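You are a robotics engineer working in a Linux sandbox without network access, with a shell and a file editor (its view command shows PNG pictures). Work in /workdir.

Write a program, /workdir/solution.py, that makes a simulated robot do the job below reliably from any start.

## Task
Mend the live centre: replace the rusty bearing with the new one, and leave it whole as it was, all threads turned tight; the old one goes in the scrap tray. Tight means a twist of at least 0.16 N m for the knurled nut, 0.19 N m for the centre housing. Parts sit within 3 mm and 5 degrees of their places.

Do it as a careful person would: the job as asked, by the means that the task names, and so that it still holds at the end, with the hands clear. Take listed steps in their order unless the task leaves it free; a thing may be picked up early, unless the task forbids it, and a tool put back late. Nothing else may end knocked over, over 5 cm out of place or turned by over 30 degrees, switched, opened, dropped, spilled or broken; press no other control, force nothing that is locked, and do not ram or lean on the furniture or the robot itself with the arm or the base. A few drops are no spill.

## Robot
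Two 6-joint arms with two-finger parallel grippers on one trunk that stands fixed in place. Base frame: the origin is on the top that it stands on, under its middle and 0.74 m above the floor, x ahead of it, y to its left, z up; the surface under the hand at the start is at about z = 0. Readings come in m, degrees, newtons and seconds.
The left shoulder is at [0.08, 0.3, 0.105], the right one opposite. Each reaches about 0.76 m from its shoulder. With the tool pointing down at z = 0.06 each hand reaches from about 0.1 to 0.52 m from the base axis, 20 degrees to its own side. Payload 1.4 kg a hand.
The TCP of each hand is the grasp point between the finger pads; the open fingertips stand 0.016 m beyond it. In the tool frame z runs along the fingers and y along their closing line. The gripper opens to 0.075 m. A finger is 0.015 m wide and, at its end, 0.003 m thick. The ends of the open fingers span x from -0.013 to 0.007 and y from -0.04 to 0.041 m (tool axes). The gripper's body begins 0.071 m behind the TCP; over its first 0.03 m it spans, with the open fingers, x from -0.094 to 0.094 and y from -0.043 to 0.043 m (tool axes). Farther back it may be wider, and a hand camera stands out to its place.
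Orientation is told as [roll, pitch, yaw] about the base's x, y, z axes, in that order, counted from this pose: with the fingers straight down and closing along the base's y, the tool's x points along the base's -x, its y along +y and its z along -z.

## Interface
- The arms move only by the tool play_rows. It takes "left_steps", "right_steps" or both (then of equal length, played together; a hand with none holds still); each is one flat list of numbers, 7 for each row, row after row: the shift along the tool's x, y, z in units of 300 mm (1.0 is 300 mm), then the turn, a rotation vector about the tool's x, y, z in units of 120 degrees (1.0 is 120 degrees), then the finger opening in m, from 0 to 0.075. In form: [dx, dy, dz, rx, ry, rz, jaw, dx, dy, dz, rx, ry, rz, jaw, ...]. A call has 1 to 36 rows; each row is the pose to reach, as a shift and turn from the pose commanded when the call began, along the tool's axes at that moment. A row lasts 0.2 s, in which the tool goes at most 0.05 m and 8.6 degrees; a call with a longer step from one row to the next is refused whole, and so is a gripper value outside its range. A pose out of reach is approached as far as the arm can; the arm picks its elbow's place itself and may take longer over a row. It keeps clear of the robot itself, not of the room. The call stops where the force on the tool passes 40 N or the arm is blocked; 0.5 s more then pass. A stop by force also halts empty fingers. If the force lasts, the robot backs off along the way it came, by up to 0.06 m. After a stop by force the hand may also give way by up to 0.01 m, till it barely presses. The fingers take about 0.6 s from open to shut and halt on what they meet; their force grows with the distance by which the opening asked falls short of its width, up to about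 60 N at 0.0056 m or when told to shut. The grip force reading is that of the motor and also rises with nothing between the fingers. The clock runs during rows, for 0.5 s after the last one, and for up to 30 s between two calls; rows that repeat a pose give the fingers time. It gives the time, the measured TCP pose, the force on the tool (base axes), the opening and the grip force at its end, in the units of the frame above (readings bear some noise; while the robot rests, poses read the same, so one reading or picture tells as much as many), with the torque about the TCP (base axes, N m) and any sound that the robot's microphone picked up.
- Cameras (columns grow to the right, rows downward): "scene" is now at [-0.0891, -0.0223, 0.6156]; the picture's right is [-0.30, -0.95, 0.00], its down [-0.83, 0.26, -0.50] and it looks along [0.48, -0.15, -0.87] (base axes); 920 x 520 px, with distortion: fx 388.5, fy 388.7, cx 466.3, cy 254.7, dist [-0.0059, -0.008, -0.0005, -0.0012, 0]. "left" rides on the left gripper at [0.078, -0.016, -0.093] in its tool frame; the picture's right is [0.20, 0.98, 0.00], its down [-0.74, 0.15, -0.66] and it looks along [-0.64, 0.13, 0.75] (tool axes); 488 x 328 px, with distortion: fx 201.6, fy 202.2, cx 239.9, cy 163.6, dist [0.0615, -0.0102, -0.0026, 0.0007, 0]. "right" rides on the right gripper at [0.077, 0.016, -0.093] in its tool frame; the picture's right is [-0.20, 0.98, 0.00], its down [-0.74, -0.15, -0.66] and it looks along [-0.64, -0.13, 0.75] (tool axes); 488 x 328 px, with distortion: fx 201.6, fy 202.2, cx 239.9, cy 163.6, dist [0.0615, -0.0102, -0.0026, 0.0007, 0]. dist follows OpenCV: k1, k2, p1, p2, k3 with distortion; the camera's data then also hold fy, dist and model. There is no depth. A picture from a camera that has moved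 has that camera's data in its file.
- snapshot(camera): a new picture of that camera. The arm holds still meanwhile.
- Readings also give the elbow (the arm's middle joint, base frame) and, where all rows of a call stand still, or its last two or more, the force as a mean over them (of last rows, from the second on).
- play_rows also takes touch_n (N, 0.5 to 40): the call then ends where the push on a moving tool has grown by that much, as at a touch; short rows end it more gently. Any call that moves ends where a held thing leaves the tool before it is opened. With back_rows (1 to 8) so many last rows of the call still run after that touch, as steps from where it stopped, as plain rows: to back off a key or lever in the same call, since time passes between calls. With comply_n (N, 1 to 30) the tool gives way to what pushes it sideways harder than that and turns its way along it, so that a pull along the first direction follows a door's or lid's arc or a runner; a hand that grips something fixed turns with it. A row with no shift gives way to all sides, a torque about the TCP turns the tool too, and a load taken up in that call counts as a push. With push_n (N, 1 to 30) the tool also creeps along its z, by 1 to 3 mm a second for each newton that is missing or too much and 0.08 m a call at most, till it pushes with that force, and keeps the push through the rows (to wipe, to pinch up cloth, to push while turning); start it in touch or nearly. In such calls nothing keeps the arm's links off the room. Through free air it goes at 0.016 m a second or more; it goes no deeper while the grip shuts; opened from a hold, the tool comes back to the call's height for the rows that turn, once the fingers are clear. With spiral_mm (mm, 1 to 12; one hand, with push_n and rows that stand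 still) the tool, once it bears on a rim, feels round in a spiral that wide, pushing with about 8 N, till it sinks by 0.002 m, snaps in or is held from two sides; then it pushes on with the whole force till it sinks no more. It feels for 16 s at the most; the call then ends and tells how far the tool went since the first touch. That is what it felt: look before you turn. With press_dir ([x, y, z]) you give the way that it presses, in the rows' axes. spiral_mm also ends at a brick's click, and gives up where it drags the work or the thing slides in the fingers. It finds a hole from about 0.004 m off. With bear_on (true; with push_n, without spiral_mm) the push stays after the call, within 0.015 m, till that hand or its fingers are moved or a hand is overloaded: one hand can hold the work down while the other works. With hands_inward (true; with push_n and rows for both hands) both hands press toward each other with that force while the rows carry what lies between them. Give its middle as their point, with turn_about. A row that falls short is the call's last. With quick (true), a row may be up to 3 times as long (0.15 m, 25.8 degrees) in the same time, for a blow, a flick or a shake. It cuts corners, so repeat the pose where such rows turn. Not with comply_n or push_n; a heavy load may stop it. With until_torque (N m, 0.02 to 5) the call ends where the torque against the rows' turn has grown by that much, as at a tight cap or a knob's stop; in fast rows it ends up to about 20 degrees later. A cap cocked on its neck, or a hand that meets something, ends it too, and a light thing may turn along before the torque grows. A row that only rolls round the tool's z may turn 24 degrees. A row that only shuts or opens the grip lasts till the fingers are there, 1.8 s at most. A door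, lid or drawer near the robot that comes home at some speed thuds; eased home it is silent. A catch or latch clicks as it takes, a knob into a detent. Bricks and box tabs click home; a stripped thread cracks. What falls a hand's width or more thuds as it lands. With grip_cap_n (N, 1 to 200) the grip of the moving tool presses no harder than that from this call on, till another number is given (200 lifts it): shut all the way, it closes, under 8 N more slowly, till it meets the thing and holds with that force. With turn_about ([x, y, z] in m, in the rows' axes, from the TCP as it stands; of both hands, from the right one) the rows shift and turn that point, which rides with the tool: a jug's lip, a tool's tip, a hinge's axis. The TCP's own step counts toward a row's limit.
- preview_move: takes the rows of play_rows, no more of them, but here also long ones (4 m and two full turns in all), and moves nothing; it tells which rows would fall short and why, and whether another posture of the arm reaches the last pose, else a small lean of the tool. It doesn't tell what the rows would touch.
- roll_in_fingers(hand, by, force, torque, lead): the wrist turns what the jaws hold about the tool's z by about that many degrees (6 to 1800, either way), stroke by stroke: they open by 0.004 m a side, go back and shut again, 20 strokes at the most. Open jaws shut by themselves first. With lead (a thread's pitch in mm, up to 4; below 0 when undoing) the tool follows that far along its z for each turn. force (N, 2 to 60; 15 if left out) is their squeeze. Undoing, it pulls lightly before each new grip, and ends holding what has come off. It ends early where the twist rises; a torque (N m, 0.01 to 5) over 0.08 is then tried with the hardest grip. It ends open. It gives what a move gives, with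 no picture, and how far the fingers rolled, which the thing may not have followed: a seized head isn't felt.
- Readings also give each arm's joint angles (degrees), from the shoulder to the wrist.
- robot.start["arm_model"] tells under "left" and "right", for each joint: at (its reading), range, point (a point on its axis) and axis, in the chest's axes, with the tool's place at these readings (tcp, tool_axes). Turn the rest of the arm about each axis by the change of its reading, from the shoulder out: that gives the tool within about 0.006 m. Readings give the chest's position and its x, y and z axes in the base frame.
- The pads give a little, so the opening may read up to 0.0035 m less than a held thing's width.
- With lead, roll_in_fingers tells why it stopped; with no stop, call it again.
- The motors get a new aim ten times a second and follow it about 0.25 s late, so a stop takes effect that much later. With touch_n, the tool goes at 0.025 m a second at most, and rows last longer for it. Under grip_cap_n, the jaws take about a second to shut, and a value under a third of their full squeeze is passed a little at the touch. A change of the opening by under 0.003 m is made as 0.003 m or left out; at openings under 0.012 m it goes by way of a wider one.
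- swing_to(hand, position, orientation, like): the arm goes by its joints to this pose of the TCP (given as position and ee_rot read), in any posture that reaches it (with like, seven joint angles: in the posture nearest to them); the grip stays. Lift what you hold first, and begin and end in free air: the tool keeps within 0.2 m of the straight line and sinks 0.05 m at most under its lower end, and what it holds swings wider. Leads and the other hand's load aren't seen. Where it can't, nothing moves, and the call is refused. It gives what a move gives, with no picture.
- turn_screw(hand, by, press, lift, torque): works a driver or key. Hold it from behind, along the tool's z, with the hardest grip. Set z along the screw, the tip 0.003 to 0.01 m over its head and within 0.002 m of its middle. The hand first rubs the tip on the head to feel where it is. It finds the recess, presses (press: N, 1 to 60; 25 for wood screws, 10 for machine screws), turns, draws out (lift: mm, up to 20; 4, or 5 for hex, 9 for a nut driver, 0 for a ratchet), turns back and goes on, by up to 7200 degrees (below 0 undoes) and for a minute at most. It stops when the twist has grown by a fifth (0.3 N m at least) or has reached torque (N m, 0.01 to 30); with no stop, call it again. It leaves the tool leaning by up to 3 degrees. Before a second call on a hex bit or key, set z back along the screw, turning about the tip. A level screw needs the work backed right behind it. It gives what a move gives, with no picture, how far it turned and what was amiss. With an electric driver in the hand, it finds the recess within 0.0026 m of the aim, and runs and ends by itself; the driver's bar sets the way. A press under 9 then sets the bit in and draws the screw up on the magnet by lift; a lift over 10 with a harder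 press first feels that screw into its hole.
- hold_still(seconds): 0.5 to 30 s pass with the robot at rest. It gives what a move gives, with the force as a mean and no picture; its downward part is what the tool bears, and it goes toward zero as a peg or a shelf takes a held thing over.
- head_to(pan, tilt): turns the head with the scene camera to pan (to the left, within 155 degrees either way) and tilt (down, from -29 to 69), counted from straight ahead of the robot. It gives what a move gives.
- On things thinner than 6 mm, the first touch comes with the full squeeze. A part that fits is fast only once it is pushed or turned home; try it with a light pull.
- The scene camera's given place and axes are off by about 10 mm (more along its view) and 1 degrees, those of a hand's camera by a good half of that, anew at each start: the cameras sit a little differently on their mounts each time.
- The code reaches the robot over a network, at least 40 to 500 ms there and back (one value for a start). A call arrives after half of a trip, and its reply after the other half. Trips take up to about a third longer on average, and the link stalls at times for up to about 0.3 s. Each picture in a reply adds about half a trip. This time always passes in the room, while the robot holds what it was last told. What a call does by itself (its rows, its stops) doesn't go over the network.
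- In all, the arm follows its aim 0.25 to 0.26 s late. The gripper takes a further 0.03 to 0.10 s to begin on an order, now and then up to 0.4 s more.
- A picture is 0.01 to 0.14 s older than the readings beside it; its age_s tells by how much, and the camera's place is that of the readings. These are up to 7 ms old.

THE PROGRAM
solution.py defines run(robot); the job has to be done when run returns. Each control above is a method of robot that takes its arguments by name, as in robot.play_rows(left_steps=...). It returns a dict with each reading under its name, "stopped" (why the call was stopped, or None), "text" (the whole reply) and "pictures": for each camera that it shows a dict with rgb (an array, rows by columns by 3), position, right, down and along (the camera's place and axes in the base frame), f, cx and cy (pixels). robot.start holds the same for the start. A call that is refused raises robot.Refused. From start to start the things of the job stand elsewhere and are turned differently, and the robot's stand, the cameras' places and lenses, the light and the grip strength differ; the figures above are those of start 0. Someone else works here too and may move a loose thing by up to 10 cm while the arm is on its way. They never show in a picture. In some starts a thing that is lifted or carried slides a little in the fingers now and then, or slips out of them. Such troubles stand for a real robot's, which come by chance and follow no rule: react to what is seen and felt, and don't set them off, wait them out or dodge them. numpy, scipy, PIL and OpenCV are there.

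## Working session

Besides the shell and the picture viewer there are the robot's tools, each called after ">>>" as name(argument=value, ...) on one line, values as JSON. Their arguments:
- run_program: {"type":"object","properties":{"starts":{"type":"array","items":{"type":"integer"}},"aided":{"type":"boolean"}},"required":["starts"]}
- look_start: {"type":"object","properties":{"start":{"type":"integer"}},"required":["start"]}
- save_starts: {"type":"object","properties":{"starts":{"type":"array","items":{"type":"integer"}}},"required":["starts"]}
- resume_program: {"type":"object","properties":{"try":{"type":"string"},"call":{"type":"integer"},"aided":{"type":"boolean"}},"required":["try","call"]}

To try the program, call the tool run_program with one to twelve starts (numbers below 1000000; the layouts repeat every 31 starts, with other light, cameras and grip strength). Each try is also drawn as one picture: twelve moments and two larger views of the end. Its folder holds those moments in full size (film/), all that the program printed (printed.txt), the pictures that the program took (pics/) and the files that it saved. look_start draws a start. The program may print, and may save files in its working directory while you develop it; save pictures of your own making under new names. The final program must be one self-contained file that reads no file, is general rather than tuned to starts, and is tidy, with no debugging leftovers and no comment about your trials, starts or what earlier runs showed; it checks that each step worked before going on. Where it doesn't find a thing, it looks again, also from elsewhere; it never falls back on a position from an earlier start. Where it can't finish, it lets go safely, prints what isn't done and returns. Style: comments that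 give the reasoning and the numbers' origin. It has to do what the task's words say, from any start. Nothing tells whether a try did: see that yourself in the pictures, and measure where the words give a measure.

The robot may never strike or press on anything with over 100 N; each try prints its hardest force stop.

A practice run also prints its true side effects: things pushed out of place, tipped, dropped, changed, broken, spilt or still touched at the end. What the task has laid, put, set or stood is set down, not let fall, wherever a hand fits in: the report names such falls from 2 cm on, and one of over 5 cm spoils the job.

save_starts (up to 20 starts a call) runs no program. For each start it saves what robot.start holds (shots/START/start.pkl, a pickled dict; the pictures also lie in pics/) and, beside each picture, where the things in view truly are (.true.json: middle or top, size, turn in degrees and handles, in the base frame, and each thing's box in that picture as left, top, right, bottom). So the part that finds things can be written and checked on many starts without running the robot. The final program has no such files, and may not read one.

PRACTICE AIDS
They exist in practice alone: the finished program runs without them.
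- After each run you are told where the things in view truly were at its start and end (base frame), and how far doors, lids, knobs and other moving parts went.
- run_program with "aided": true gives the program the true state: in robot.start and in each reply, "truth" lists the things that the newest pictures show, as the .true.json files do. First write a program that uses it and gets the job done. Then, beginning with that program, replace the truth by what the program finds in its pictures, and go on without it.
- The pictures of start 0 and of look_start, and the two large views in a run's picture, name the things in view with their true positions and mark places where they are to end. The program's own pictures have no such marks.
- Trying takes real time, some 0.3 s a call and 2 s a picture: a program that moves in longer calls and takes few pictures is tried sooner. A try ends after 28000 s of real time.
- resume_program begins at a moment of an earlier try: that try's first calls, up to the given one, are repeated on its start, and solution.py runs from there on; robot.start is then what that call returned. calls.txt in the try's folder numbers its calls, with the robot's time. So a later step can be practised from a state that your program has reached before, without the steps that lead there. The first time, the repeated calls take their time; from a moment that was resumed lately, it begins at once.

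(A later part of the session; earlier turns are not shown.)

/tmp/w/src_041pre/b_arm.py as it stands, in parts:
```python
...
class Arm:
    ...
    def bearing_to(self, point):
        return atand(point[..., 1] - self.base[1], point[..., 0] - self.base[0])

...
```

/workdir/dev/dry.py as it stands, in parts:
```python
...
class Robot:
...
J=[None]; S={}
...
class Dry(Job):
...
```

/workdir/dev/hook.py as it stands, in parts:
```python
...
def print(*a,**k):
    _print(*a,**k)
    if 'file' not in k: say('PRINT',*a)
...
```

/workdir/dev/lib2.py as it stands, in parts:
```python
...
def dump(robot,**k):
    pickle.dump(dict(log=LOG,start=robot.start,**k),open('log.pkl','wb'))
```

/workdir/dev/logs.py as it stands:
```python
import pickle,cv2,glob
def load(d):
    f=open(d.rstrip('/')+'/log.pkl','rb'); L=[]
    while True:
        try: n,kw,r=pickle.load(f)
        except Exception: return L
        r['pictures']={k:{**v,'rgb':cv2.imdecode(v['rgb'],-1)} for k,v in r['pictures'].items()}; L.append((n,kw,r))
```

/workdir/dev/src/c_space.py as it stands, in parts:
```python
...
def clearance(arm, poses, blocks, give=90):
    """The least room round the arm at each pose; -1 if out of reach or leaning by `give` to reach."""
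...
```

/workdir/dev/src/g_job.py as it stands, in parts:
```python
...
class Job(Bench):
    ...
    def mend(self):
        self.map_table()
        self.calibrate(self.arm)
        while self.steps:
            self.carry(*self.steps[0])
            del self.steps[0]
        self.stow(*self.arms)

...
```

```bash
cd /workdir; sed -n 331,640p dev/src/g_job.py
```

```text
            arm.line(moved(arm.pose, 0.002 * UP), rest=1)
        self.let_go(arm, part.height + 0.035 - SHANK_HOLD if part is self.housing else 0.035)

    def let_go(self, arm, rise):
        part, arm.held = arm.held, None
        arm.grip(part.width + (0.035 if part is self.housing else 0.014), load=0)
        if rise:
            arm.line(moved(arm.pose, rise * UP))

    # -- on the shaft

    def over_shaft(self, part):
        """The pose from which the fingers go straight down round a part on the shaft."""
        arm = self.arm
        arm.whim = 0                        # the camera is gauged for one view of the shaft
        if part is self.housing:
            heights = part.seat + SHANK_HOLD + np.array([0, 0.1])
            yaw, _ = self.stance(arm, [self.on_axis(z) for z in heights], TCP, ["shaft"], tilts=(HOUSING_TILT,))
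            return np.r_[self.on_axis(0.237), yaw, 15]
        yaw, tilt = self.stance(arm, [self.on_axis(part.seat), self.on_axis(0.135)], TIPS_POINT, ["shaft"], tilts=(self.least_tilt(),), give=5)
        return placing(self.on_axis(0.142), TIPS_POINT, yaw, tilt)

    def take_off(self, part):
        arm, above = self.arm, self.over_shaft(part)
        self.go(arm, above, jaw=0.06 if part is self.housing else 0.05)
        if part is self.nut:
            self.wind_off(part)
        else:
            self.lift_off(part, above)
        arm.line(placing(self.seeming_axis(part, SHAFT_TOP + 0.014), arm.grasp[:3, 3], *self.level_pose(arm)[3:]), step=0.015)
        self.check_hold(arm)

    def level_pose(self, arm):
        return np.r_[arm.pose[:4], level_tilt(arm)]

    def lift_off(self, part, above):
        """Takes a ring, or unscrews and takes the housing, and lifts it a little to feel that it is free."""
        arm, raise_by, misses = self.arm, 0.0, 0
        # A ring that fell may hang anywhere from the shaft's shoulder down.
        hangs = [] if part.sure or part.turns else list(np.arange(SHOULDER, part.seat + part.height - 0.001, -0.015))
        for _ in range(7 + len(hangs)):
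            if part.turned < part.turns:
                self.reach_round(part)
                self.unscrew(part, part.turns + 0.25)
                part.turned = part.turns
            at = self.on_axis(hangs[0]) if hangs else self.place_of(part) + raise_by * UP
            if part is self.housing:
                hold = placing(at + SHANK_HOLD * UP, TCP, above[3], HOUSING_TILT)
                arm.grip(0.05)
                arm.line(np.r_[arm.pose[:3], above[3], arm.pose[4]])
            else:                           # the tips stay just clear of the ring below, which may be wider
                hold = placing(at + 0.0025 * UP, TIPS_POINT, *above[3:])
            arm.line(hold, jaw=max(arm.jaw, 0.05), rest=1)
            if part is self.housing:        # tilted so far, the camera looks over the fixture
                shift = self.sight_mounted(part, self.look(arm))
                part.shift = np.zeros(3) if shift is None else shift
                at, hold = at + part.shift, moved(hold, part.shift)
            else:
                self.sight_fixture(arm)
            arm.settle(hold)
            try:
                self.take(arm, part, at)
            except Trouble as trouble:      # too wide is the ring below, too narrow the bare shaft
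                if not hangs:
                    raise_by += -0.002 if isinstance(trouble, Missed) else 0.002
                    misses += isinstance(trouble, Missed)
                if misses == 2:
                    raise
                hangs = hangs[1:]
                arm.grip(0.05)
                continue
            # A thread catches again at the least turn forward, so it is turned back as it is lifted.
            lifted = moved(hold, 0.009 * UP, yaw=15 if part.turns else 0)
            arm.line(lifted, step=0.003, load=part.weight, rest=1)
            self.check_hold(arm)
            if lifted[2] - arm.pose[2] < 0.005:
                return
            arm.held, part.mounted, part.turned = None, True, max(part.turns - 0.5, 0)
            arm.grip(0.05, load=0)
        raise Trouble("it does not come off")

    def wind_off(self, part):
        """A nut that is let go at the end of its thread may spring off, so its last strokes pull it."""
        arm = self.arm
        self.reach_round(part)
        low, high, tilt = self.unscrew(part, part.turns - 0.45)
        while part.turned < 2 * part.turns:
            self.wind(part, low, tilt)
            at = self.place_of(part)
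            self.take(arm, part, at)
            arm.line(moved(arm.pose, 0.008 * UP), step=0.004)
            turned = self.turn(part, high, tilt, 0.008, pace=15, rest=1)
            self.check_hold(arm)
            say("  pulled", (arm.held_at - at) * 1000)  #DEV
            if arm.held_at[2] - at[2] > 0.005 + turned * PITCH / 2:
                return
            arm.held, part.mounted = None, True
            arm.grip(0.05)
        raise Trouble("it does not come off")

    def mount(self, arm, part):
        arm.whim, glanced = 0, np.zeros(3)
        # Where it strikes the shaft's end, the next tries go round about what the camera says, and
        # against the way in which it glanced off.
        for aside in np.r_[np.zeros((2, 3)), circle(0.1 * part.radius, 0, 3), circle(0.18 * part.radius, 0, 5)]:
            level = self.hover(arm, part)
            if level is None:
                break
            target = self.seeming_axis(part, SHAFT_TOP) + aside - 0.4 * glanced
            arm.plumb(arm.grasp[:3, 3], target, 0.006 if part is self.nut else 0.01)
            self.check_hold(arm)
            glanced = np.clip(arm.held_at - target, -0.004, 0.004) * [1, 1, 0]
            say("  dipped to", (arm.held_at - self.seeming_axis(part, SHAFT_TOP)) * 1000)  #DEV
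            if self.start_thread(arm) if part is self.nut else (
                    arm.held_at[2] < target[2] - 0.004 and self.slide_down(arm, part, level)):
                if not part.turns:
                    self.gauge(arm)
                part.mounted, part.turned = True, part.turns
                return self.let_go(arm, 0 if part.turns else SHAFT_TOP + 0.016 + TIP - arm.pose[2])
            print(f"The {part.name} did not go on; trying again.")
            arm.line(moved(level, 0.002 * UP, yaw=10 if part.turns else 0), step=0.012)
            self.check_hold(arm)
        self.park(arm, part)                # it sits badly in the fingers, and is taken afresh

    def hover(self, arm, part):
        """Holds a part 9 mm over the shaft; gives the pose that has it level there, if there is one."""
        for _ in range(3):
            tilt = level_tilt(arm)
            ends = [self.seeming_axis(part, z) for z in (part.seat + part.turns * PITCH, SHAFT_TOP + 0.009)]
            try:
                level = placing(ends[1], arm.grasp[:3, 3], *self.stance(arm, ends, arm.grasp[:3, 3], ["shaft"], tilts=(tilt,), give=4))
            except Trouble as trouble:
                print(f"Held like this, {trouble}.")
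                return None
            dip = atand(0.01, norm(self.fixture[:2] - arm.base))    # the shoulder tips it so far on the way down
            above = placing(ends[1], arm.grasp[:3, 3], level[3], tilt + dip)
            if not arm.at_shaft:
                self.go(arm, moved(above, 0.006 * UP))
            arm.at_shaft = True
            arm.line(above, rest=2)
            self.check_hold(arm)
            self.sight_held(arm, self.look(arm) if part is self.housing else self.sight_fixture(arm))
            off = arm.held_at - ends[1]
            if norm(off[:2]) < 0.005 and abs(off[2]) < 0.0035 and abs(level_tilt(arm) - tilt) < 3:
                break
        return placing(ends[1], arm.grasp[:3, 3], *level[3:])

    def slide_down(self, arm, part, level):
        """Lowers a part that is round the shaft; tells whether it has got to its seat."""
        def at(z):
            return placing(self.seeming_axis(part, z), arm.grasp[:3, 3], *level[3:])

        def gets_to(z, within):
            """It may catch on an edge, and is then wriggled round."""
            for wriggle in (0.002, 0.0035, 0):
                self.check_hold(arm)
                say(f"  stage {z:.3f} residual {(arm.pose-at(z))[:3]*1000}")  #DEV
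                if arm.pose[2] - at(z)[2] < within:
                    return True
                if wriggle:
                    pushing = at(max(arm.held_at[2] - 0.008, z - 0.004))
                    arm.follow([moved(pushing, by) for by in circle(wriggle, 0, 11, 0, 450)] + [pushing, at(z - 0.002)], rest=1)
            return False

        seat = part.seat + part.turns * PITCH
        # Short stages keep the push small if it jams: the arm gives about 1 mm for each newton.
        for z in np.arange(arm.held_at[2] - 0.018, seat + 0.004, -0.02):
            arm.line(at(z), step=0.008, rest=1)
            if not gets_to(z, 0.007):
                return False
        arm.touch_down(at(seat), 0.012)
        return gets_to(seat, 0.005)

    def start_thread(self, arm):
        """Turns the nut forward under the push that it has; if it has caught, a light pull does not lift it."""
        arm.line(moved(arm.pose, -0.003 * UP, yaw=-45))
        low = arm.pose
        arm.line(moved(low, 0.007 * UP), rest=1)
        self.check_hold(arm)
        say(f"  pull: rose {(arm.pose[2]-low[2])*1000:.1f}")  #DEV
        return arm.pose[2] - low[2] < 0.002

    # -- threads

    def hold_height(self, part):
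        """The TCP's height for turning: low on the housing's shank, on nearly all of the nut."""
        return part.seat + np.clip(part.turned, 0, part.turns) * PITCH + (0.114 if part is self.housing else 0.001 + TIP)

    def swing(self, part):
        """The widest clear range of yaw for turning a part, and the tilt for it."""
        arm, yaws, best = self.arm, np.arange(-125, 126, 5), (0, 0, 0, 0)
        heights = self.hold_height(part) + PITCH * (np.array([[0], [part.turns + 1]]) - part.turned)
        # Close to its base the arm cannot hold the hand quite upright; a lean costs less than short strokes.
        for tilt, lean in lattice((0, 8, 16, 24) if part is self.housing else (0, 5, 10), (0.5, 2, 3.5)):
            poses = stack(*self.fixture[:2], heights, arm.bearing_to(self.fixture) + yaws, tilt)
            clear = (clearance(arm, poses, self.blocks(arm, ["shaft"]), lean) > 0.008).all(0)
            for run in np.split(np.arange(len(yaws)), np.flatnonzero(np.diff(clear)) + 1):
                if clear[run[0]]:
                    low, high = yaws[run[[0, -1]]]
                    best = max(best, (min(high - low, 150) - 2 * tilt - 30 * (lean - 0.5), low, high, tilt))
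        say("  swing", np.array(best))  #DEV
        if best[0] < 20:
            raise Trouble("the hand has no room to turn it")
        return best[1:]

    def sweep_to(self, part, yaw, tilt, rise=0.0, pace=23):
        """Rows that turn the hand about the shaft, to a yaw that is counted from the arm's line."""
        here, bearing = self.arm.pose, self.arm.bearing_to(self.fixture)
        there = np.r_[self.on_axis(self.hold_height(part) + rise), bearing + yaw, tilt]
        here[3] = bearing + wrap(here[3] - bearing)
        n = int(norm((there - here)[3:]) / pace + norm((there - here)[:3]) / 0.02) + 1
        return here + np.r_[np.arange(1, n), n - 0.25, n][:, None] / n * (there - here)

    def wind(self, part, yaw, tilt):
        """Opens the fingers and turns them back round the part."""
        arm, rows = self.arm, self.sweep_to(part, yaw, tilt)
        arm.follow(rows, jaw=part.width + 0.018, rest=1)
        say("  wound off", (arm.pose - rows[-1])[:3] * 1000)  #DEV
        arm.settle(rows[-1], 0.004)

    def turn(self, part, yaw, tilt, rise=0.0, pace=23, **options):
        """Turns the gripped part; gives the turns that the hand made."""
        arm, bearing = self.arm, self.arm.bearing_to(self.fixture)
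        first, before = wrap(arm.pose[3] - bearing), part.turned
        part.turned += (yaw - first) / 360
        rows = self.sweep_to(part, yaw, tilt, rise, pace)
        rows[:, :3] = rows[-1, :3]          # on the axis from the first row on
        done = arm.follow(rows, **options)
        turned = wrap(arm.pose[3] - bearing) - first
        part.turned = before + (turned - np.clip(turned, -3, 3)) / 360      # 3 degrees go in wind-up
        say(f"  stroke turned {part.turned:.2f} by {turned:.0f}", arm.stopped)  #DEV
        if not arm.has(part) or not done and "torque" not in arm.stopped:
            raise Trouble("the fingers lost it in turning")
        return part.turned - before

    def stroke(self, part, first, last, tilt, grip, **options):
        """Winds to the first yaw, grips and turns to the last; tells whether the twist stopped it."""
        self.wind(part, first, tilt)
        self.arm.shut_on(part, grip)
        self.turn(part, last, tilt, **options)
        return "torque" in self.arm.stopped

    def reach_round(self, part):
        """Lowers the open fingers round a threaded part, and looks at the fixture."""
        arm = self.arm
        if norm(arm.pose[:2] - self.fixture[:2]) > 0.02:
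            self.go(arm, self.over_shaft(part), jaw=0.055)
        low, high, tilt = self.swing(part)
        yaw = arm.bearing_to(self.fixture) + np.clip(0, low, high)
        arm.line(np.r_[self.on_axis(self.hold_height(part)), yaw, tilt], jaw=max(arm.jaw, 0.05), rest=1)
        self.sight_fixture(arm)

    def unscrew(self, part, until):
        """Undoes a thread up to so many turns; gives the swing."""
        low, high, tilt = self.swing(part)
        while part.turned < until - 0.05:
            self.stroke(part, max(low, high - 360 * (until - part.turned) - 3), high, tilt, HARD_GRIP)
        return low, high, tilt

    def tighten(self, part):
        """Runs a part down until the twist stops the hand, and then once more in a slow stroke."""
        self.reach_round(part)
        arm, (low, high, tilt) = self.arm, self.swing(part)
        grip = SLIP_TWIST / (0.38 * part.width) + 3     # the grip comes out 3 N under its cap
        middle, tight = (low + high) / 2, False
        for _ in range(int((part.turned + 2.5) * 360 / (high - low)) + 1):      # a thread may catch late
            tight = (self.stroke(part, high, low, tilt, grip * (1.3 if part.turned < -1 else 1), until_torque=TIGHT)
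                     and self.stroke(part, min(middle + 20, high), max(middle - 20, low), tilt, grip, pace=3, until_torque=TIGHT))
            if tight:
                break
        arm.grip(0.05)
        self.reach_round(part)
        if not tight or part.turned > 1.7:  # 2.5 mm short of its seat
            part.turned = part.turned if tight else part.turns
            part.sure = False
            raise Trouble("it sticks on its thread" if tight else "it turns without getting tight")
        part.turned = 0
        arm.line(np.r_[self.on_axis(0.237 if part is self.housing else 0.158), arm.pose[3:]])
        print(f"The {part.name} is tight.")

    def give_up(self, trouble):
        print(f"Stopped: {trouble}. Not done:", ", ".join(f"{put.__name__} the {part.name}" for part, put in self.steps) or "folding the arms")
        for step in (self.recover, lambda: [self.park(arm, arm.held) for arm in self.arms if arm.held], lambda: self.stow(*self.arms)):
            try:
                step()
            except (Trouble, self.robot.Refused) as further:
                print(f"In letting go: {further}.")


def run(robot):
    job = Job(robot)
    try:
        job.mend()
        print("The live centre is mended.")
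    except (Trouble, robot.Refused) as trouble:
        job.give_up(trouble)
```

```bash
cd /workdir; cat dev/inject.py dev/x12.py; cat dev/hook.py; cat dev/build.py
```

```text
KEY={'knurled nut':'nut','green seal':'seal','red bearing':'red','distance ring':'distance','thrust race':'thrust','brass spacer':'brass','centre housing':'housing'}
def true_of(part): return truth(KEY.get(part.name,part.name))
def upset(job,arm,part,kind,rng):
    """puts the held part into an odd pose"""
    global TILTS
    say('INJECT',part.name,kind)
    if kind=='lie':
        for _ in range(40):
            spots,strain=job.free_spots([arm],0.09); spot=spots[rng.integers(len(spots))]
            try:
                yaw,tilt=job.stance(arm,spot+np.outer([0.002,0.06],UP),arm.grasp[:3,3],tilts=(level_tilt(arm),),yaws=np.array([rng.uniform(-50,50)]))
                d=about(2,yaw)[:,0]*rng.choice([1,-1]); ends=spot+np.outer([0.05,0.1,0.15],d)
                if norm(ends[:,None]-job.free).min(1).max()<0.012 and distances(ends+0.01*UP,job.blocks(arm)).min()>0.05 and clearance(arm,placing(spot+0.07*d+0.12*UP,TCP,yaw,tilt)[None],job.blocks(arm))[0]>0.01: break
            except Trouble: pass
        job.go(arm,placing(spot+0.05*UP,arm.grasp[:3,3],yaw,tilt),rest=1); arm.line(placing(spot,arm.grasp[:3,3],yaw,tilt),load=0,rest=1)
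        arm.grip(0.0,grip_cap_n=12); arm.line(moved(arm.pose,0.065*d-0.008*UP),step=0.01); arm.held=None; arm.grip(0.07); arm.line(moved(arm.pose,0.08*UP),rest=8)
    elif kind=='edge':
        Job.park(job,arm,part); keep=TILTS; TILTS=(-33,-30,-27,-24,-20); lt=job.least_tilt; job.least_tilt=lambda:0
        try: job.take_up(part,arm)
        finally: TILTS=keep; job.least_tilt=lt
        arm=job.arm if job.arm.held else job.helper
        for _ in range(60):
            spots,strain=job.free_spots([arm],0.04); spot=spots[rng.integers(len(spots))]
            try: yaw,tilt=job.stance(arm,spot+np.outer([0.016,0.06],UP),arm.grasp[:3,3],tilts=(47,),yaws=np.array([rng.uniform(-70,70)])); break
            except Trouble: pass
        job.go(arm,placing(spot+0.06*UP,arm.grasp[:3,3],yaw,tilt),rest=1); job.set_down(arm,part,spot,yaw,tilt)
    else:
        for _ in range(60):
            if kind=='plate':
                p=rng.uniform(-1,1,2)*np.add(PLATE,0.012)
                if (np.abs(p)<np.add(CLAMP,part.radius*0.7)).all(): continue
                spot=job.fixture[:3]+about(2,job.fixture[3])@np.r_[p,0.04 if (np.abs(p)<np.add(CLAMP,part.radius)).all() else 0.018]
            elif kind=='tray': spot=job.tray[:3]*[1,1,0]+about(2,job.tray[3])@np.r_[rng.uniform(-1,1,2)*np.add(TRAY,0.008),0.033]
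            elif kind=='ring':
                o=[p for p in job.parts[1:] if p.spot is not None]; spot=o[rng.integers(len(o))].spot+about(2,rng.uniform(0,360))@[rng.uniform(0.012,0.024),0,0.022]
            elif kind=='mast': spot=about(2,rng.uniform(-110,110))@[rng.uniform(0.066,0.08),0,0.004]
            elif kind=='foot': spot=np.r_[rng.uniform(0.01,0.11),np.sign(arm.base[1])*rng.uniform(0.165,0.185),0.004]
            try: yaw,tilt=job.stance(arm,spot+np.outer([0,0.04],UP),arm.grasp[:3,3],tilts=TILTS+(40,46)); break
            except Trouble: pass
        job.go(arm,placing(spot+0.04*UP,arm.grasp[:3,3],yaw,tilt),rest=1); arm.line(placing(spot,arm.grasp[:3,3],yaw,tilt),rest=1); job.let_go(arm,0.04)
    part.spot=None; return arm
KEY={'knurled nut':'nut','green seal':'seal','red bearing':'red','distance ring':'distance','thrust race':'thrust','brass spacer':'brass','centre housing':'housing'}
def true_of(part): return truth(KEY.get(part.name,part.name))
def upset(job,arm,part,kind,rng):
    """puts the held part into an odd pose"""
    global TILTS
    say('INJECT',part.name,kind)
    if kind=='lie':
        for _ in range(40):
            spots,strain=job.free_spots([arm],0.09); spot=spots[rng.integers(len(spots))]
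            try:
                yaw,tilt=job.stance(arm,spot+np.outer([0.002,0.06],UP),arm.grasp[:3,3],tilts=(level_tilt(arm),),yaws=np.array([rng.uniform(-50,50)]))
                d=about(2,yaw)[:,0]*rng.choice([1,-1]); ends=spot+np.outer([0.05,0.1,0.15],d)
                if norm(ends[:,None]-job.free).min(1).max()<0.012 and distances(ends+0.01*UP,job.blocks(arm)).min()>0.05 and clearance(arm,placing(spot+0.07*d+0.12*UP,TCP,yaw,tilt)[None],job.blocks(arm))[0]>0.01: break
            except Trouble: pass
        job.go(arm,placing(spot+0.05*UP,arm.grasp[:3,3],yaw,tilt),rest=1); arm.line(placing(spot,arm.grasp[:3,3],yaw,tilt),load=0,rest=1)
        arm.grip(0.0,grip_cap_n=12); arm.line(moved(arm.pose,0.065*d-0.008*UP),step=0.01); arm.held=None; arm.grip(0.07); arm.line(moved(arm.pose,0.08*UP),rest=8)
    elif kind=='edge':
        Job.park(job,arm,part); keep=TILTS; TILTS=(-33,-30,-27,-24,-20); lt=job.least_tilt; job.least_tilt=lambda:0
        try: job.take_up(part,arm)
        finally: TILTS=keep; job.least_tilt=lt
        arm=job.arm if job.arm.held else job.helper
        for _ in range(60):
            spots,strain=job.free_spots([arm],0.04); spot=spots[rng.integers(len(spots))]
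            try: yaw,tilt=job.stance(arm,spot+np.outer([0.016,0.06],UP),arm.grasp[:3,3],tilts=(47,),yaws=np.array([rng.uniform(-70,70)])); break
            except Trouble: pass
        job.go(arm,placing(spot+0.06*UP,arm.grasp[:3,3],yaw,tilt),rest=1); job.set_down(arm,part,spot,yaw,tilt)
    else:
        for _ in range(60):
            if kind=='plate':
                p=rng.uniform(-1,1,2)*np.add(PLATE,0.012)
                if (np.abs(p)<np.add(CLAMP,part.radius*0.7)).all(): continue
                spot=job.fixture[:3]+about(2,job.fixture[3])@np.r_[p,0.04 if (np.abs(p)<np.add(CLAMP,part.radius)).all() else 0.018]
            elif kind=='tray': spot=job.tray[:3]*[1,1,0]+about(2,job.tray[3])@np.r_[rng.uniform(-1,1,2)*np.add(TRAY,0.008),0.033]
            elif kind=='ring':
                o=[p for p in job.parts[1:] if p.spot is not None]; spot=o[rng.integers(len(o))].spot+about(2,rng.uniform(0,360))@[rng.uniform(0.012,0.024),0,0.022]
            elif kind=='mast': spot=about(2,rng.uniform(-110,110))@[rng.uniform(0.066,0.08),0,0.004]
            elif kind=='foot': spot=np.r_[rng.uniform(0.01,0.11),np.sign(arm.base[1])*rng.uniform(0.165,0.185),0.004]
            try: yaw,tilt=job.stance(arm,spot+np.outer([0,0.04],UP),arm.grasp[:3,3],tilts=TILTS+(40,46)); break
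            except Trouble: pass
        job.go(arm,placing(spot+0.04*UP,arm.grasp[:3,3],yaw,tilt),rest=1); arm.line(placing(spot,arm.grasp[:3,3],yaw,tilt),rest=1); job.let_go(arm,0.04)
    part.spot=None; return arm
class Collect(Job):
    def park(s,arm,part,taker=None):
        kind='lie' if part is s.housing else s.kinds.pop()
        if kind=='tray' and (s.tray is None or s.scrapper() is not arm): kind='edge'
        try: arm=upset(s,arm,part,kind,s.rng)
        except Trouble as e: say('inject failed',e); s.recover(); return Job.park(s,arm,part) if arm.held else None
        v=s.survey(); t=true_of(part); s.note(part,kind,'head',v,t)
        if not t: return
        for whim in (-45,40):
            arm.whim=whim; c=np.array(t['centre'])+np.r_[s.rng.uniform(-0.012,0.012,2),0]; at=np.array([0.01,0,0.12 if part is s.housing else 0.06])
            try: s.go(arm,placing(c,at,*s.stance(arm,[c],at,tilts=TILTS,give=15)),jaw=0.055,rest=1)
            except Trouble: continue
            v=s.look(arm); s.note(part,kind,'hand',v,true_of(part) or t)
        arm.whim=0
        if part is s.housing: s.extra=[block(t['centre'],radius=0.085,top=0.05)]
        else: part.spot=np.array(t['centre'])
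    extra=[]
    def blocks(s,*a,**k): return Job.blocks(s,*a,**k)+s.extra
    def watch(s): pass
    def note(s,part,kind,cam,v,t):
        s.data.append(dict(name=part.name,kind=kind,cam=cam,n=_LAST['n'],frame=v.frame,open=v.open.astype(np.uint8),table=v.table,truth=t,fixture=s.fixture,tray=s.tray,leaflet=s.leaflet,others={p.name:p.spot for p in s.parts if p.spot is not None and p is not part}))
        _pk.dump(s.data,open('odd.pkl','wb')); say('NOTE',part.name,kind,cam,t)
def run(robot):
    job=Collect(robot); job.data=[]; job.rng=np.random.default_rng(int(abs(robot.start['right_position'][0])*1e5)); job.kinds=list(job.rng.permutation(['edge']*4+['plate']*2+['tray','ring']))
    job.map_table(); job.calibrate(job.arm)
    for part in (job.housing,job.nut,*job.rings,job.rusty,job.new):
        try: job.carry(part,job.park)
        except Trouble as e: say('skip',e)
# ---- development harness
import pickle as _pk, time as _time, traceback as _tb, copy as _copy
np.set_printoptions(precision=2,suppress=True,linewidth=220)
_OUT=[None]; _LAST={'clock':0,'n':0,'truth':None,'pic':0}
def say(*a):
    if _OUT[0] is None: _OUT[0]=open('out.txt','w')
    print(*a,file=_OUT[0],flush=True)
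_print=print
def print(*a,**k):
    _print(*a,**k)
    if 'file' not in k: say('PRINT',*a)
def _pack(r):
    r=dict(r); r['pictures']={k:{**v,'rgb':cv2.imencode('.png',v['rgb'])[1]} for k,v in (r.get('pictures') or {}).items()}; return r
def _unpack(r):
    r=dict(r); r['pictures']={k:{**v,'rgb':cv2.imdecode(v['rgb'],-1)} for k,v in r['pictures'].items()}; return r
def truth(name):
    for t in _LAST['truth'] or []:
        if name in t['name']: return t
_VIEWS=[]
def keep_view(v,name):
    flush_views(); _VIEWS.append((v,f"v{_LAST['n']:03d}_{name}.jpg"))
def flush_views():
    import os,sys; sys.path.insert(0,'/workdir/dev'); import viz
    os.makedirs('views',exist_ok=True)
    while _VIEWS:
        v,n=_VIEWS.pop(); viz.save(viz.draw(v,2),'views/'+n)
def tint_of(view,shape,placed):
    px=view.pixels(apply(shape.facing(placed),shape.spots)); ok=view.shows(px)
    return 'tint '+str(np.median(view.sample(view.layers,px)[ok],0)[:3]) if ok.any() else ''
def check_held(arm):
    key={'knurled nut':'nut','green seal':'seal','red bearing':'red','distance ring':'distance','thrust race':'thrust','brass spacer':'brass'}.get(arm.held.name,arm.held.name); t=truth(key)
    if t:
        M=arm.tool@arm.grasp; c=M[:3,3]+M[:3,2]*arm.held.height/2; say('  held est-true mm',(c-t['centre'])*1000,'tilt est',round(np.degrees(np.arccos(M[2,2])),1),'true',t['tilt'])
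class Logged:
    def __init__(s,robot,write=True):
        s.robot=robot; s.start=robot.start; s.Refused=robot.Refused; s.f=open('log.pkl','wb') if write else None; s.keep('start',{},robot.start); s.seen={}
    def keep(s,name,kw,r):
        if s.f: _pk.dump((name,kw,_pack(r)),s.f); s.f.flush()
        if r.get('truth'): _LAST['truth']=r['truth']
    def __getattr__(s,name):
        def call(**kw):
            try: r=getattr(s.robot,name)(**kw)
            except s.Refused as e:
                say('   REFUSED',name,str(e)[:300])
                if s.f: _pk.dump((name,kw,{'refused':str(e),'pictures':{}}),s.f)
                raise
            s.keep(name,kw,r); _LAST['n']+=1; _LAST['clock']=r.get('clock',_LAST['clock'])
            extra=[l for l in r['text'].split('\n') if l and not l.startswith(('left_','right_','clock','chest','head pan','truth','right joints allow','left joints allow','stops so far'))]
            side='left' if 'left_steps' in kw or kw.get('hand')=='left' else 'right'
            if name=='snapshot': say(f"    #{_LAST['n']} snapshot {kw['camera']}")
            elif side+'_position' in r: say(f"    #{_LAST['n']} t={r['clock']} {name[:5]} {side[0]} n={len(kw.get(side+'_steps',[]))//7} p={(np.array(r[side+'_position'])*1000).round(1).tolist()} e={r[side+'_ee_rot']} F={r[side+'_contact_force']} Tz={r[side+'_ft_torque'][2]} o={r[side+'_opening']} g={r[side+'_grip_force']}",extra or '')
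            for t in r.get('truth') or []:
                if 'centre' in t:
                    v=(t['centre'],t.get('tilt')); o=s.seen.get(t['name'])
                    if o is None or np.abs(np.subtract(o[0],v[0])).max()>0.0011 or abs((o[1] or 0)-(v[1] or 0))>1:
                        s.seen[t['name']]=v; say(f"        T {t['name']} {t['centre']} tilt {t.get('tilt')} z {t.get('foot_top_z')}")
            return r
        return call
_run=run
def run(robot):
    t=_time.time(); c=_time.process_time()
    try: _run(Logged(robot))
    except Exception: say(_tb.format_exc()); raise
    finally: flush_views(); say('END sim',_LAST['clock'],'calls',_LAST['n'],'real',round(_time.time()-t),'cpu',round(_time.process_time()-c))
"""build.py final | dev [extra.py]: joins dev/src/*.py into solution.py"""
import sys,glob,re
mode=sys.argv[1]; out=''
for f in sorted(glob.glob('/workdir/dev/src/[a-z]_*.py')):
    s=open(f).read(); s=re.sub(r'^from [a-z]_\w+ import \*\n','',s,flags=re.M)
    if mode=='final': s=re.sub(r'^.*#DEV\n','',s,flags=re.M)
    out+=s
if mode!='final':
    for f in sys.argv[2:]: out+='\n\n'+open(f).read()
    out+='\n\n'+open('/workdir/dev/hook.py').read()
open('/workdir/solution.py','w').write(out); compile(out,'solution.py','exec'); print(len(out.splitlines()),'lines')
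```

```bash
cd /workdir; python3 dev/build.py dev; (timeout 560 python3 dev/dry.py $(seq 0 15) > /tmp/w/dryA.txt 2>&1 &) ; timeout 560 python3 dev/dry.py $(seq 16 30) > /tmp/w/dryB.txt 2>&1; sleep 20; cat /tmp/w/dryA.txt /tmp/w/dryB.txt | cut -c1-220
```

```text
2145 lines
0 right ok t~633 calls 325 looks 39 cpu 14 swing {'cen': (-65, 60, 8), 'knu': (-115, 115, 0)} hous 30 [('cen', 'r', 120, -675), ('rus', 'r', 150, -490)]
1 left ok t~605 calls 319 looks 39 cpu 14 swing {'cen': (-65, 65, 8), 'knu': (-125, 125, 0)} hous 22 [('cen', 'l', 180, 510), ('rus', 'l', 204, -142)]
2 right ok t~592 calls 295 looks 39 cpu 13 swing {'cen': (-115, 115, 0), 'knu': (-125, 125, 0)} hous 22 [('cen', 'r', 135, -585), ('rus', 'r', 200, -441)]
3 left ok t~606 calls 309 looks 42 cpu 15 swing {'cen': (-120, 125, 0), 'knu': (-120, 125, 0)} hous 43 [('cen', 'l', 255, 405), ('rus', 'l', 90, 75), ('rus', 'r', 201, -240)]
    draw_out new bearing right [ 0.03 -0.18  0.  ] [ 0.03 -0.14  0.  ]
4 right ok t~596 calls 309 looks 40 cpu 14 swing {'cen': (-90, 90, 0), 'knu': (-125, 125, 0)} hous 20 [('cen', 'r', 240, -480), ('rus', 'r', 451, -381)]
5 right ok t~634 calls 334 looks 39 cpu 14 swing {'cen': (-60, 60, 8), 'knu': (-110, 110, 0)} hous 19 [('cen', 'r', 375, -525), ('rus', 'r', 201, -542)]
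6 right ok t~593 calls 304 looks 39 cpu 12 swing {'cen': (-90, 90, 0), 'knu': (-125, 125, 0)} hous 20 [('cen', 'r', 345, -570), ('rus', 'r', 452, -383)]
    draw_out new bearing right [ 0.145 -0.199  0.   ] [ 0.145 -0.239  0.   ]
7 right ok t~596 calls 309 looks 40 cpu 13 swing {'cen': (-90, 90, 0), 'knu': (-125, 125, 0)} hous 20 [('cen', 'r', 240, -480), ('rus', 'r', 452, -382)]
       new bearing:mount take_up/take_up_ring/look_from/go/travel room 25 (start 25) ball 0 block 3 self -1 lim j4 16.7
8 left ok t~605 calls 309 looks 42 cpu 13 swing {'cen': (-120, 125, 0), 'knu': (-120, 125, 0)} hous 20 [('cen', 'l', 240, 420), ('rus', 'l', 180, -90), ('rus', 'r', 202, -240)]
9 right ok t~596 calls 298 looks 39 cpu 14 swing {'cen': (-120, 120, 0), 'knu': (-120, 120, 0)} hous 22 [('cen', 'r', 165, -540), ('rus', 'r', 207, -390)]
10 right ok t~634 calls 325 looks 39 cpu 14 swing {'cen': (-65, 60, 8), 'knu': (-115, 115, 0)} hous 27 [('cen', 'r', 300, -600), ('rus', 'r', 148, -489)]
11 right ok t~627 calls 328 looks 39 cpu 13 swing {'cen': (-60, 60, 8), 'knu': (-115, 115, 0)} hous 19 [('cen', 'r', 330, -420), ('rus', 'r', 152, -490)]
12 right ok t~595 calls 310 looks 39 cpu 14 swing {'cen': (-80, 75, 8), 'knu': (-125, 125, 0)} hous 30 [('cen', 'r', 120, -645), ('rus', 'r', 201, -490)]
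13 right ok t~633 calls 334 looks 39 cpu 14 swing {'cen': (-60, 60, 8), 'knu': (-110, 110, 0)} hous 23 [('cen', 'r', 375, -525), ('rus', 'r', 199, -540)]
14 left ok t~604 calls 309 looks 42 cpu 14 swing {'cen': (-120, 125, 0), 'knu': (-120, 125, 0)} hous 117 [('cen', 'l', 225, 435), ('rus', 'l', 60, -90), ('rus', 'r', 201, -240)]
15 right ok t~597 calls 307 looks 39 cpu 14 swing {'cen': (-85, 80, 0), 'knu': (-125, 125, 0)} hous 20 [('cen', 'r', 315, -525), ('rus', 'r', 137, -459)]
       new bearing:mount take_up/take_up_ring room 4 (start 4) ball 20 block 9 self 71 lim j4 5.3
    New bearing: there is no clear way for the arm; trying again.
16 right FAIL new bearing:mount recover <module>:77 mend:27 carry:69 carry:55 recover:70 t~281 calls 136 looks 18 cpu 9 swing {'cen': (-120, 120, 0), 'knu': (-120, 120, 0)} hous 22 [('cen', 'r', 180, -555), ('rus', 'r', 
        survey/stow/travel room 4 (start 4) ball 8 block 7 self 71 lim j4 7.2
17 right ok t~631 calls 328 looks 39 cpu 14 swing {'cen': (-60, 60, 8), 'knu': (-115, 115, 0)} hous 24 [('cen', 'r', 330, -540), ('rus', 'r', 153, -491)]
18 right ok t~591 calls 295 looks 39 cpu 13 swing {'cen': (-120, 120, 0), 'knu': (-120, 120, 0)} hous 46 [('cen', 'r', 165, -540), ('rus', 'r', 206, -391)]
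        survey/stow/travel room -11 (start -11) ball 7 block 7 self 87 lim j4 11.4
19 right ok t~595 calls 304 looks 39 cpu 12 swing {'cen': (-90, 90, 0), 'knu': (-125, 125, 0)} hous 20 [('cen', 'r', 330, -570), ('rus', 'r', 453, -383)]
        survey/stow/travel room -4 (start -4) ball 16 block 7 self 56 lim j4 2.3
20 left ok t~603 calls 319 looks 39 cpu 13 swing {'cen': (-65, 65, 8), 'knu': (-125, 125, 0)} hous 165 [('cen', 'l', 195, 465), ('rus', 'l', 203, -141)]
21 left ok t~609 calls 309 looks 42 cpu 15 swing {'cen': (-120, 125, 0), 'knu': (-120, 125, 0)} hous 22 [('cen', 'l', 165, 495), ('rus', 'l', 180, -90), ('rus', 'r', 201, -240)]
22 left ok t~610 calls 319 looks 39 cpu 14 swing {'cen': (-65, 65, 8), 'knu': (-125, 125, 0)} hous 24 [('cen', 'l', 135, 600), ('rus', 'l', 203, -141)]
23 right ok t~618 calls 325 looks 39 cpu 14 swing {'cen': (-65, 60, 8), 'knu': (-115, 115, 0)} hous 20 [('cen', 'r', 345, -480), ('rus', 'r', 151, -489)]
24 right ok t~613 calls 308 looks 42 cpu 15 swing {'cen': (-115, 115, 0), 'knu': (-125, 125, 0)} hous 26 [('cen', 'r', 165, -615), ('rus', 'r', 200, -441), ('new', 'l', 120, 105)]
25 right ok t~585 calls 295 looks 39 cpu 14 swing {'cen': (-115, 115, 0), 'knu': (-125, 125, 0)} hous 19 [('cen', 'r', 390, -480), ('rus', 'r', 201, -441)]
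26 left ok t~609 calls 309 looks 42 cpu 15 swing {'cen': (-120, 125, 0), 'knu': (-120, 125, 0)} hous 67 [('cen', 'l', 225, 435), ('rus', 'l', 255, -15), ('rus', 'r', 201, -240)]
27 right ok t~585 calls 295 looks 39 cpu 14 swing {'cen': (-120, 120, 0), 'knu': (-125, 125, 0)} hous 22 [('cen', 'r', 135, -600), ('rus', 'r', 199, -440)]
28 left ok t~612 calls 309 looks 42 cpu 15 swing {'cen': (-120, 125, 0), 'knu': (-120, 125, 0)} hous 22 [('cen', 'l', 180, 480), ('rus', 'l', 180, -90), ('rus', 'r', 201, -241)]
29 right ok t~587 calls 295 looks 39 cpu 13 swing {'cen': (-115, 115, 0), 'knu': (-125, 125, 0)} hous 19 [('cen', 'r', 390, -480), ('rus', 'r', 200, -441)]
30 right ok t~587 calls 295 looks 39 cpu 14 swing {'cen': (-115, 115, 0), 'knu': (-125, 125, 0)} hous 48 [('cen', 'r', -90, -135), ('rus', 'r', 381, -312)]
```

```bash
cd /workdir; cat dev/dry.py; python3 dev/dry.py -v 16 2>&1 | tail -40 | cut -c1-260
```

```text
"""Kinematic dry run of the whole job: python3 dev/dry.py [-v] starts..."""
import sys,glob,pickle,json,time,builtins,traceback; sys.path[:0]=['/workdir/dev','/workdir/dev/src']
from logs import load
V='-v' in sys.argv; 
builtins.say=(lambda *a:print(*a)) if V else (lambda *a:None); builtins.keep_view=lambda *a:None; builtins.tint_of=lambda *a:''; builtins.check_held=lambda a:None
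import g_job,b_arm
from g_job import *
np.set_printoptions(precision=3,suppress=True,linewidth=200)
class Robot:
    class Refused(Exception): pass
    def __init__(s,k):
        d=sorted(glob.glob(f'/workdir/runs/017_start{k}')+glob.glob(f'/workdir/runs/019_start{k}')+glob.glob(f'/workdir/runs/020_start{k}')+glob.glob(f'/workdir/runs/02[3-9]_start{k}'))
        for x in d[::-1]:
            L=load(x); P=[l[2] for l in L if l[0]=='snapshot' and 'scene' in l[2]['pictures']]
            if P: break
        s.start=L[0][2]; s.pic=P[0]; s.k=k
    def head_to(s,**k): pass
    def snapshot(s,**k): return s.pic
class FV:
    layers=np.ones((2,2,4))
    def project(s,p): return p
    def sample(s,im,p): return np.ones(len(p))
J=[None]; S={}
def follow(arm,q,jaw=None,rest=0,load=None,**o):
    job=J[0]; poses=arm.placed(q,arm.error)[:,:3,3]; n=len(q)
    arm.stopped=''
    if 'until_torque' in o and J[0].now.turned<0: arm.stopped='torque'; return False
    dense=np.vstack([np.linspace(a,b,5)[1:] for a,b in zip([arm.q,*q],q)])
    near=[p for p in job.parts if p.spot is not None and norm(poses[:,:2]-p.spot[:2]).min()<0.018]
    w=near+(['shaft'] if norm(poses[:,:2]-job.fixture[:2]).max()<0.04 else [])+(['tray'] if job.tray is not None and norm(poses[:,:2]-job.tray[:2]).max()<0.03 else [])
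    bl=job.blocks(arm,w); c,r=body(arm,dense); D=distances(c,bl)-r[:,None]; k=np.unravel_index(D.argmin(),D.shape)
    sc=self_clearance(arm,dense).min(); lim=np.minimum(dense-arm.chain.limits[0],arm.chain.limits[1]-dense).min(0)
    who=[f.name for f in traceback.extract_stack() if f.filename.endswith(('g_job.py','f_bench.py'))][2:] or ['stow']
    S['rows']+=n+rest+4; S['calls']+=1
    if D.min()<0.006 or sc<0.001 or lim.min()<1.5: S['warn'].append(f"{S['step']} {'/'.join(who)} room {D.min()*1000:.0f} (start {D[0].min()*1000:.0f}) ball {k[1]} block {k[2]} self {sc*1000:.0f} lim j{lim.argmin()+1} {lim.min():.1f}")
    if job.housing.spot is not None and job.housing not in w: S['hous']=min(S['hous'],(distances(c,job.housing.blocks(job.housing.spot))-r[:,None]).min())
    arm.q=q[-1]; arm.aim=arm.q; arm.way=np.zeros(6); arm.miss=np.zeros(6)
    if jaw is not None: arm.jaw=float(np.ravel(jaw)[-1])
    if load is not None: arm.load=load
    return True
Arm.steer=follow; Arm.has=lambda s,p,slid=0:s.jaw==0
def touch(s,pose,beyond=0): s.line(pose,step=0.008,rest=1); return 0.0
Arm.touch_down=touch
class Dry(Job):
    def look(s,arm): S['looks']+=1; return FV()
    def sight_fixture(s,arm): arm.calibrated=True; return s.look(arm)
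    def sight_held(s,*a): return True
    def sight_taken(s,*a): pass
    def sight_mounted(s,part,view,*a): return np.zeros(3)
    def watch(s): pass
    def find_camera(s,arm,view): arm.camera_share=1; arm.camera=arm.told_camera
    def draw_out(s,arm,part):
        b=part.spot; Job.draw_out(s,arm,part); print('    draw_out',part.name,arm.side,b,part.spot)
    def gauge(s,arm): pass
    def is_bare(s,*a): return True
    def sight_loose(s,arm,part): s.look(arm); return True
    def spy_tray(s,view): return True if isinstance(view,FV) else Job.spy_tray(s,view)
    def map_table(s):
        Job.map_table(s)
        if s.robot.k==0: s.tray=np.array([0.15,-0.49,0,92])
    def start_thread(s,*a): return True
    def stroke(s,part,first,last,*a,**k):
        s.now=part; t=part.turned; r=Job.stroke(s,part,first,last,*a,**k)
        if r: part.turned=0
        return r
    def swing(s,part):
        r=Job.swing(s,part); S['swing'][part.name[:3]]=tuple(map(int,r)); return r
    def carry(s,part,put):
        S['step']=f'{part.name}:{put.__name__}'; return Job.carry(s,part,put)
    def recover(s): raise RuntimeError('recover')
    def set_down(s,arm,part,spot,*a):
        S['spots'].append((part.name[:3],arm.side[0],*(spot[:2]*1000).round().astype(int).tolist())); Job.set_down(s,arm,part,spot,*a)
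if __name__=='__main__':
  for k in [int(a) for a in sys.argv[1:] if a!='-v'] or range(31):
    S.update(rows=0,calls=0,looks=0,warn=[],step='',swing={},hous=9,spots=[]); t=time.time()
    job=J[0]=Dry(Robot(k)); g_job.print=(lambda *a: print('   ',*a) if 'is tight' not in a[0] else None)
    try: job.mend(); res='ok'
    except Exception as e: res=f"FAIL {S['step']} {e} "+' '.join(f'{f.name}:{f.lineno}' for f in traceback.extract_tb((e.__context__ or e).__traceback__))
    print(k,job.arm and job.arm.side,res,f"t~{S['rows']*0.2:.0f} calls {S['calls']} looks {S['looks']} cpu {time.time()-t:.0f} swing {S['swing']} hous {S['hous']*1000:.0f} {[x for x in S['spots'] if x[0] in('cen','new','rus')]}")
    if V: print(S['spots'])
    for w in S['warn'][:(99 if V else 4)]: print('      ',w)
  wound off [0. 0. 0.]
  stroke turned 5.27 by 240 
  wound off [0. 0. 0.]
  stroke turned 5.65 by 141 
  wound off [ 0. -0. -0.]
  stroke turned 6.31 by 240 
  pulled [ 0.    -0.     8.675]
=== knurled nut: park
  stance yaw_rel 0 tilt 0 room 34
=== green seal: park
  stance yaw_rel 0 tilt 0 room 65
=== green seal: park
  stance yaw_rel -20 tilt 0 room 31
=== red bearing: park
  stance yaw_rel 0 tilt 0 room 63
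=== red bearing: park
  stance yaw_rel -30 tilt 0 room 35
=== distance ring: park
  stance yaw_rel 0 tilt 0 room 55
=== distance ring: park
  stance yaw_rel 0 tilt 0 room 35
=== thrust race: park
  stance yaw_rel 0 tilt 0 room 43
=== thrust race: park
  stance yaw_rel 0 tilt 0 room 31
=== brass spacer: park
  stance yaw_rel 0 tilt 0 room 29
=== brass spacer: park
  stance yaw_rel -75 tilt 0 room 31
=== rusty bearing: scrap
  stance yaw_rel 0 tilt 0 room 18
=== rusty bearing: scrap
  stance yaw_rel -20 tilt -0 room 30
=== new bearing: mount
  stance yaw_rel 5 tilt 10 room 27
    New bearing: there is no clear way for the arm; trying again.
=== new bearing: mount
16 right FAIL new bearing:mount recover <module>:77 mend:27 carry:69 carry:55 recover:70 t~281 calls 136 looks 18 cpu 9 swing {'cen': (-120, 120, 0), 'knu': (-120, 120, 0)} hous 22 [('cen', 'r', 180, -555), ('rus', 'r', 200, -390)]
[('cen', 'r', 180, -555), ('knu', 'r', 120, 45), ('gre', 'r', 180, 60), ('red', 'r', 255, -225), ('dis', 'r', 315, -255), ('thr', 'r', 375, -255), ('bra', 'r', 210, -180), ('rus', 'r', 200, -390)]
        survey/stow/travel room 4 (start 4) ball 8 block 7 self 71 lim j4 7.2
```

```bash
cd /workdir; cat > /tmp/w/r16.py <<'E'
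import sys; sys.path[:0]=['/workdir/dev','/workdir/dev/src']; sys.argv=['x']
import dry, f_bench, c_space
from dry import *
orig=f_bench.route
def r(arm,goal,blocks,*a):
    try: return orig(arm,goal,blocks,*a)
    except Trouble:
        print('from',arm.pose,'to',goal,'base',arm.base, 'bearing',arm.bearing_to(arm.pose),arm.bearing_to(goal), 'limits',arm.chain.limits[:,0])
        print('room ends',clearance(arm,np.array([arm.pose,goal]),blocks))
        ok=0
        for i in range(10):
            try: orig(arm,goal,blocks,*a); ok+=1
            except Trouble: pass
        print('ok',ok); print(np.array(blocks))
        import pickle; pickle.dump((arm.chain,arm.q,arm.error,arm.span,goal,blocks),open('/tmp/w/r16.pkl','wb'))
        raise
f_bench.route=r
S.update(rows=0,calls=0,looks=0,warn=[],step='',swing={},hous=9,spots=[])
job=J[0]=Dry(Robot(16))
try: job.mend()
except Exception as e: print(e)
E
python3 /tmp/w/r16.py
```

```text
from [  0.2    -0.389   0.058 -52.768  -0.   ] to [ 0.226  0.171  0.046 75.661 10.   ] base [ 0.06 -0.3 ] bearing -32.649804040151366 70.62303781435874 limits [-148.  173.]
room ends [0.026 0.021]
ok 6
[[  0.      0.      0.      0.      0.      0.05   -1.      0.051   0.   ]
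 [ -0.054   0.     90.      0.      0.088   0.028  -1.      0.8    21.5  ]
 [  0.06    0.3     0.      0.035   0.1     0.     -1.      0.058   0.   ]
 [  0.06   -0.3     0.      0.035   0.1     0.     -1.      0.058   0.   ]
 [  0.      0.3     0.      0.06    0.      0.065  -1.      0.7     0.   ]
 [  0.16    0.3     0.      0.12    0.      0.09    0.35    0.7     0.   ]
 [  0.191  -0.06    0.046   0.026   0.032   0.     -1.      0.034   0.   ]
 [  0.361   0.065 -89.998   0.21    0.075   0.     -1.      0.265  29.5  ]
 [  1.068  -0.002  -0.091   0.5     2.      0.     -1.      2.      0.   ]
 [  0.191  -0.06    0.046   0.045   0.062   0.     -1.      0.01    0.   ]
 [  0.198  -0.328  91.761   0.      0.047   0.003  -1.      0.025   0.   ]
 [  0.153  -0.392 181.761   0.      0.062   0.003  -1.      0.025   0.   ]
 [  0.202  -0.452 271.761   0.      0.047   0.003  -1.      0.025   0.   ]
 [  0.247  -0.389 361.761   0.      0.062   0.003  -1.      0.025   0.   ]
 [  0.191  -0.06    0.      0.      0.      0.022  -1.      0.052   0.   ]
 [  0.191  -0.06    0.      0.      0.      0.008  -1.      0.126   0.   ]
 [  0.18   -0.555   0.      0.      0.      0.024  -1.      0.097   0.   ]
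 [  0.18   -0.555   0.      0.      0.      0.011  -1.      0.16    0.   ]
 [  0.12    0.045   0.      0.      0.      0.015  -1.      0.012   0.   ]
 [  0.18    0.06    0.      0.      0.      0.014  -1.      0.008   0.   ]
 [  0.255  -0.225   0.      0.      0.      0.016  -1.      0.009   0.   ]
 [  0.315  -0.255   0.      0.      0.      0.012  -1.      0.008   0.   ]
 [  0.375  -0.255   0.      0.      0.      0.016  -1.      0.012   0.   ]
 [  0.21   -0.18    0.      0.      0.      0.013  -1.      0.014   0.   ]
 [  0.2    -0.39    0.      0.      0.      0.018  -1.      0.013   0.   ]
 [  0.227   0.175   0.      0.      0.      0.018  -1.      0.011   0.   ]]
New bearing: there is no clear way for the arm; trying again.
recover
```

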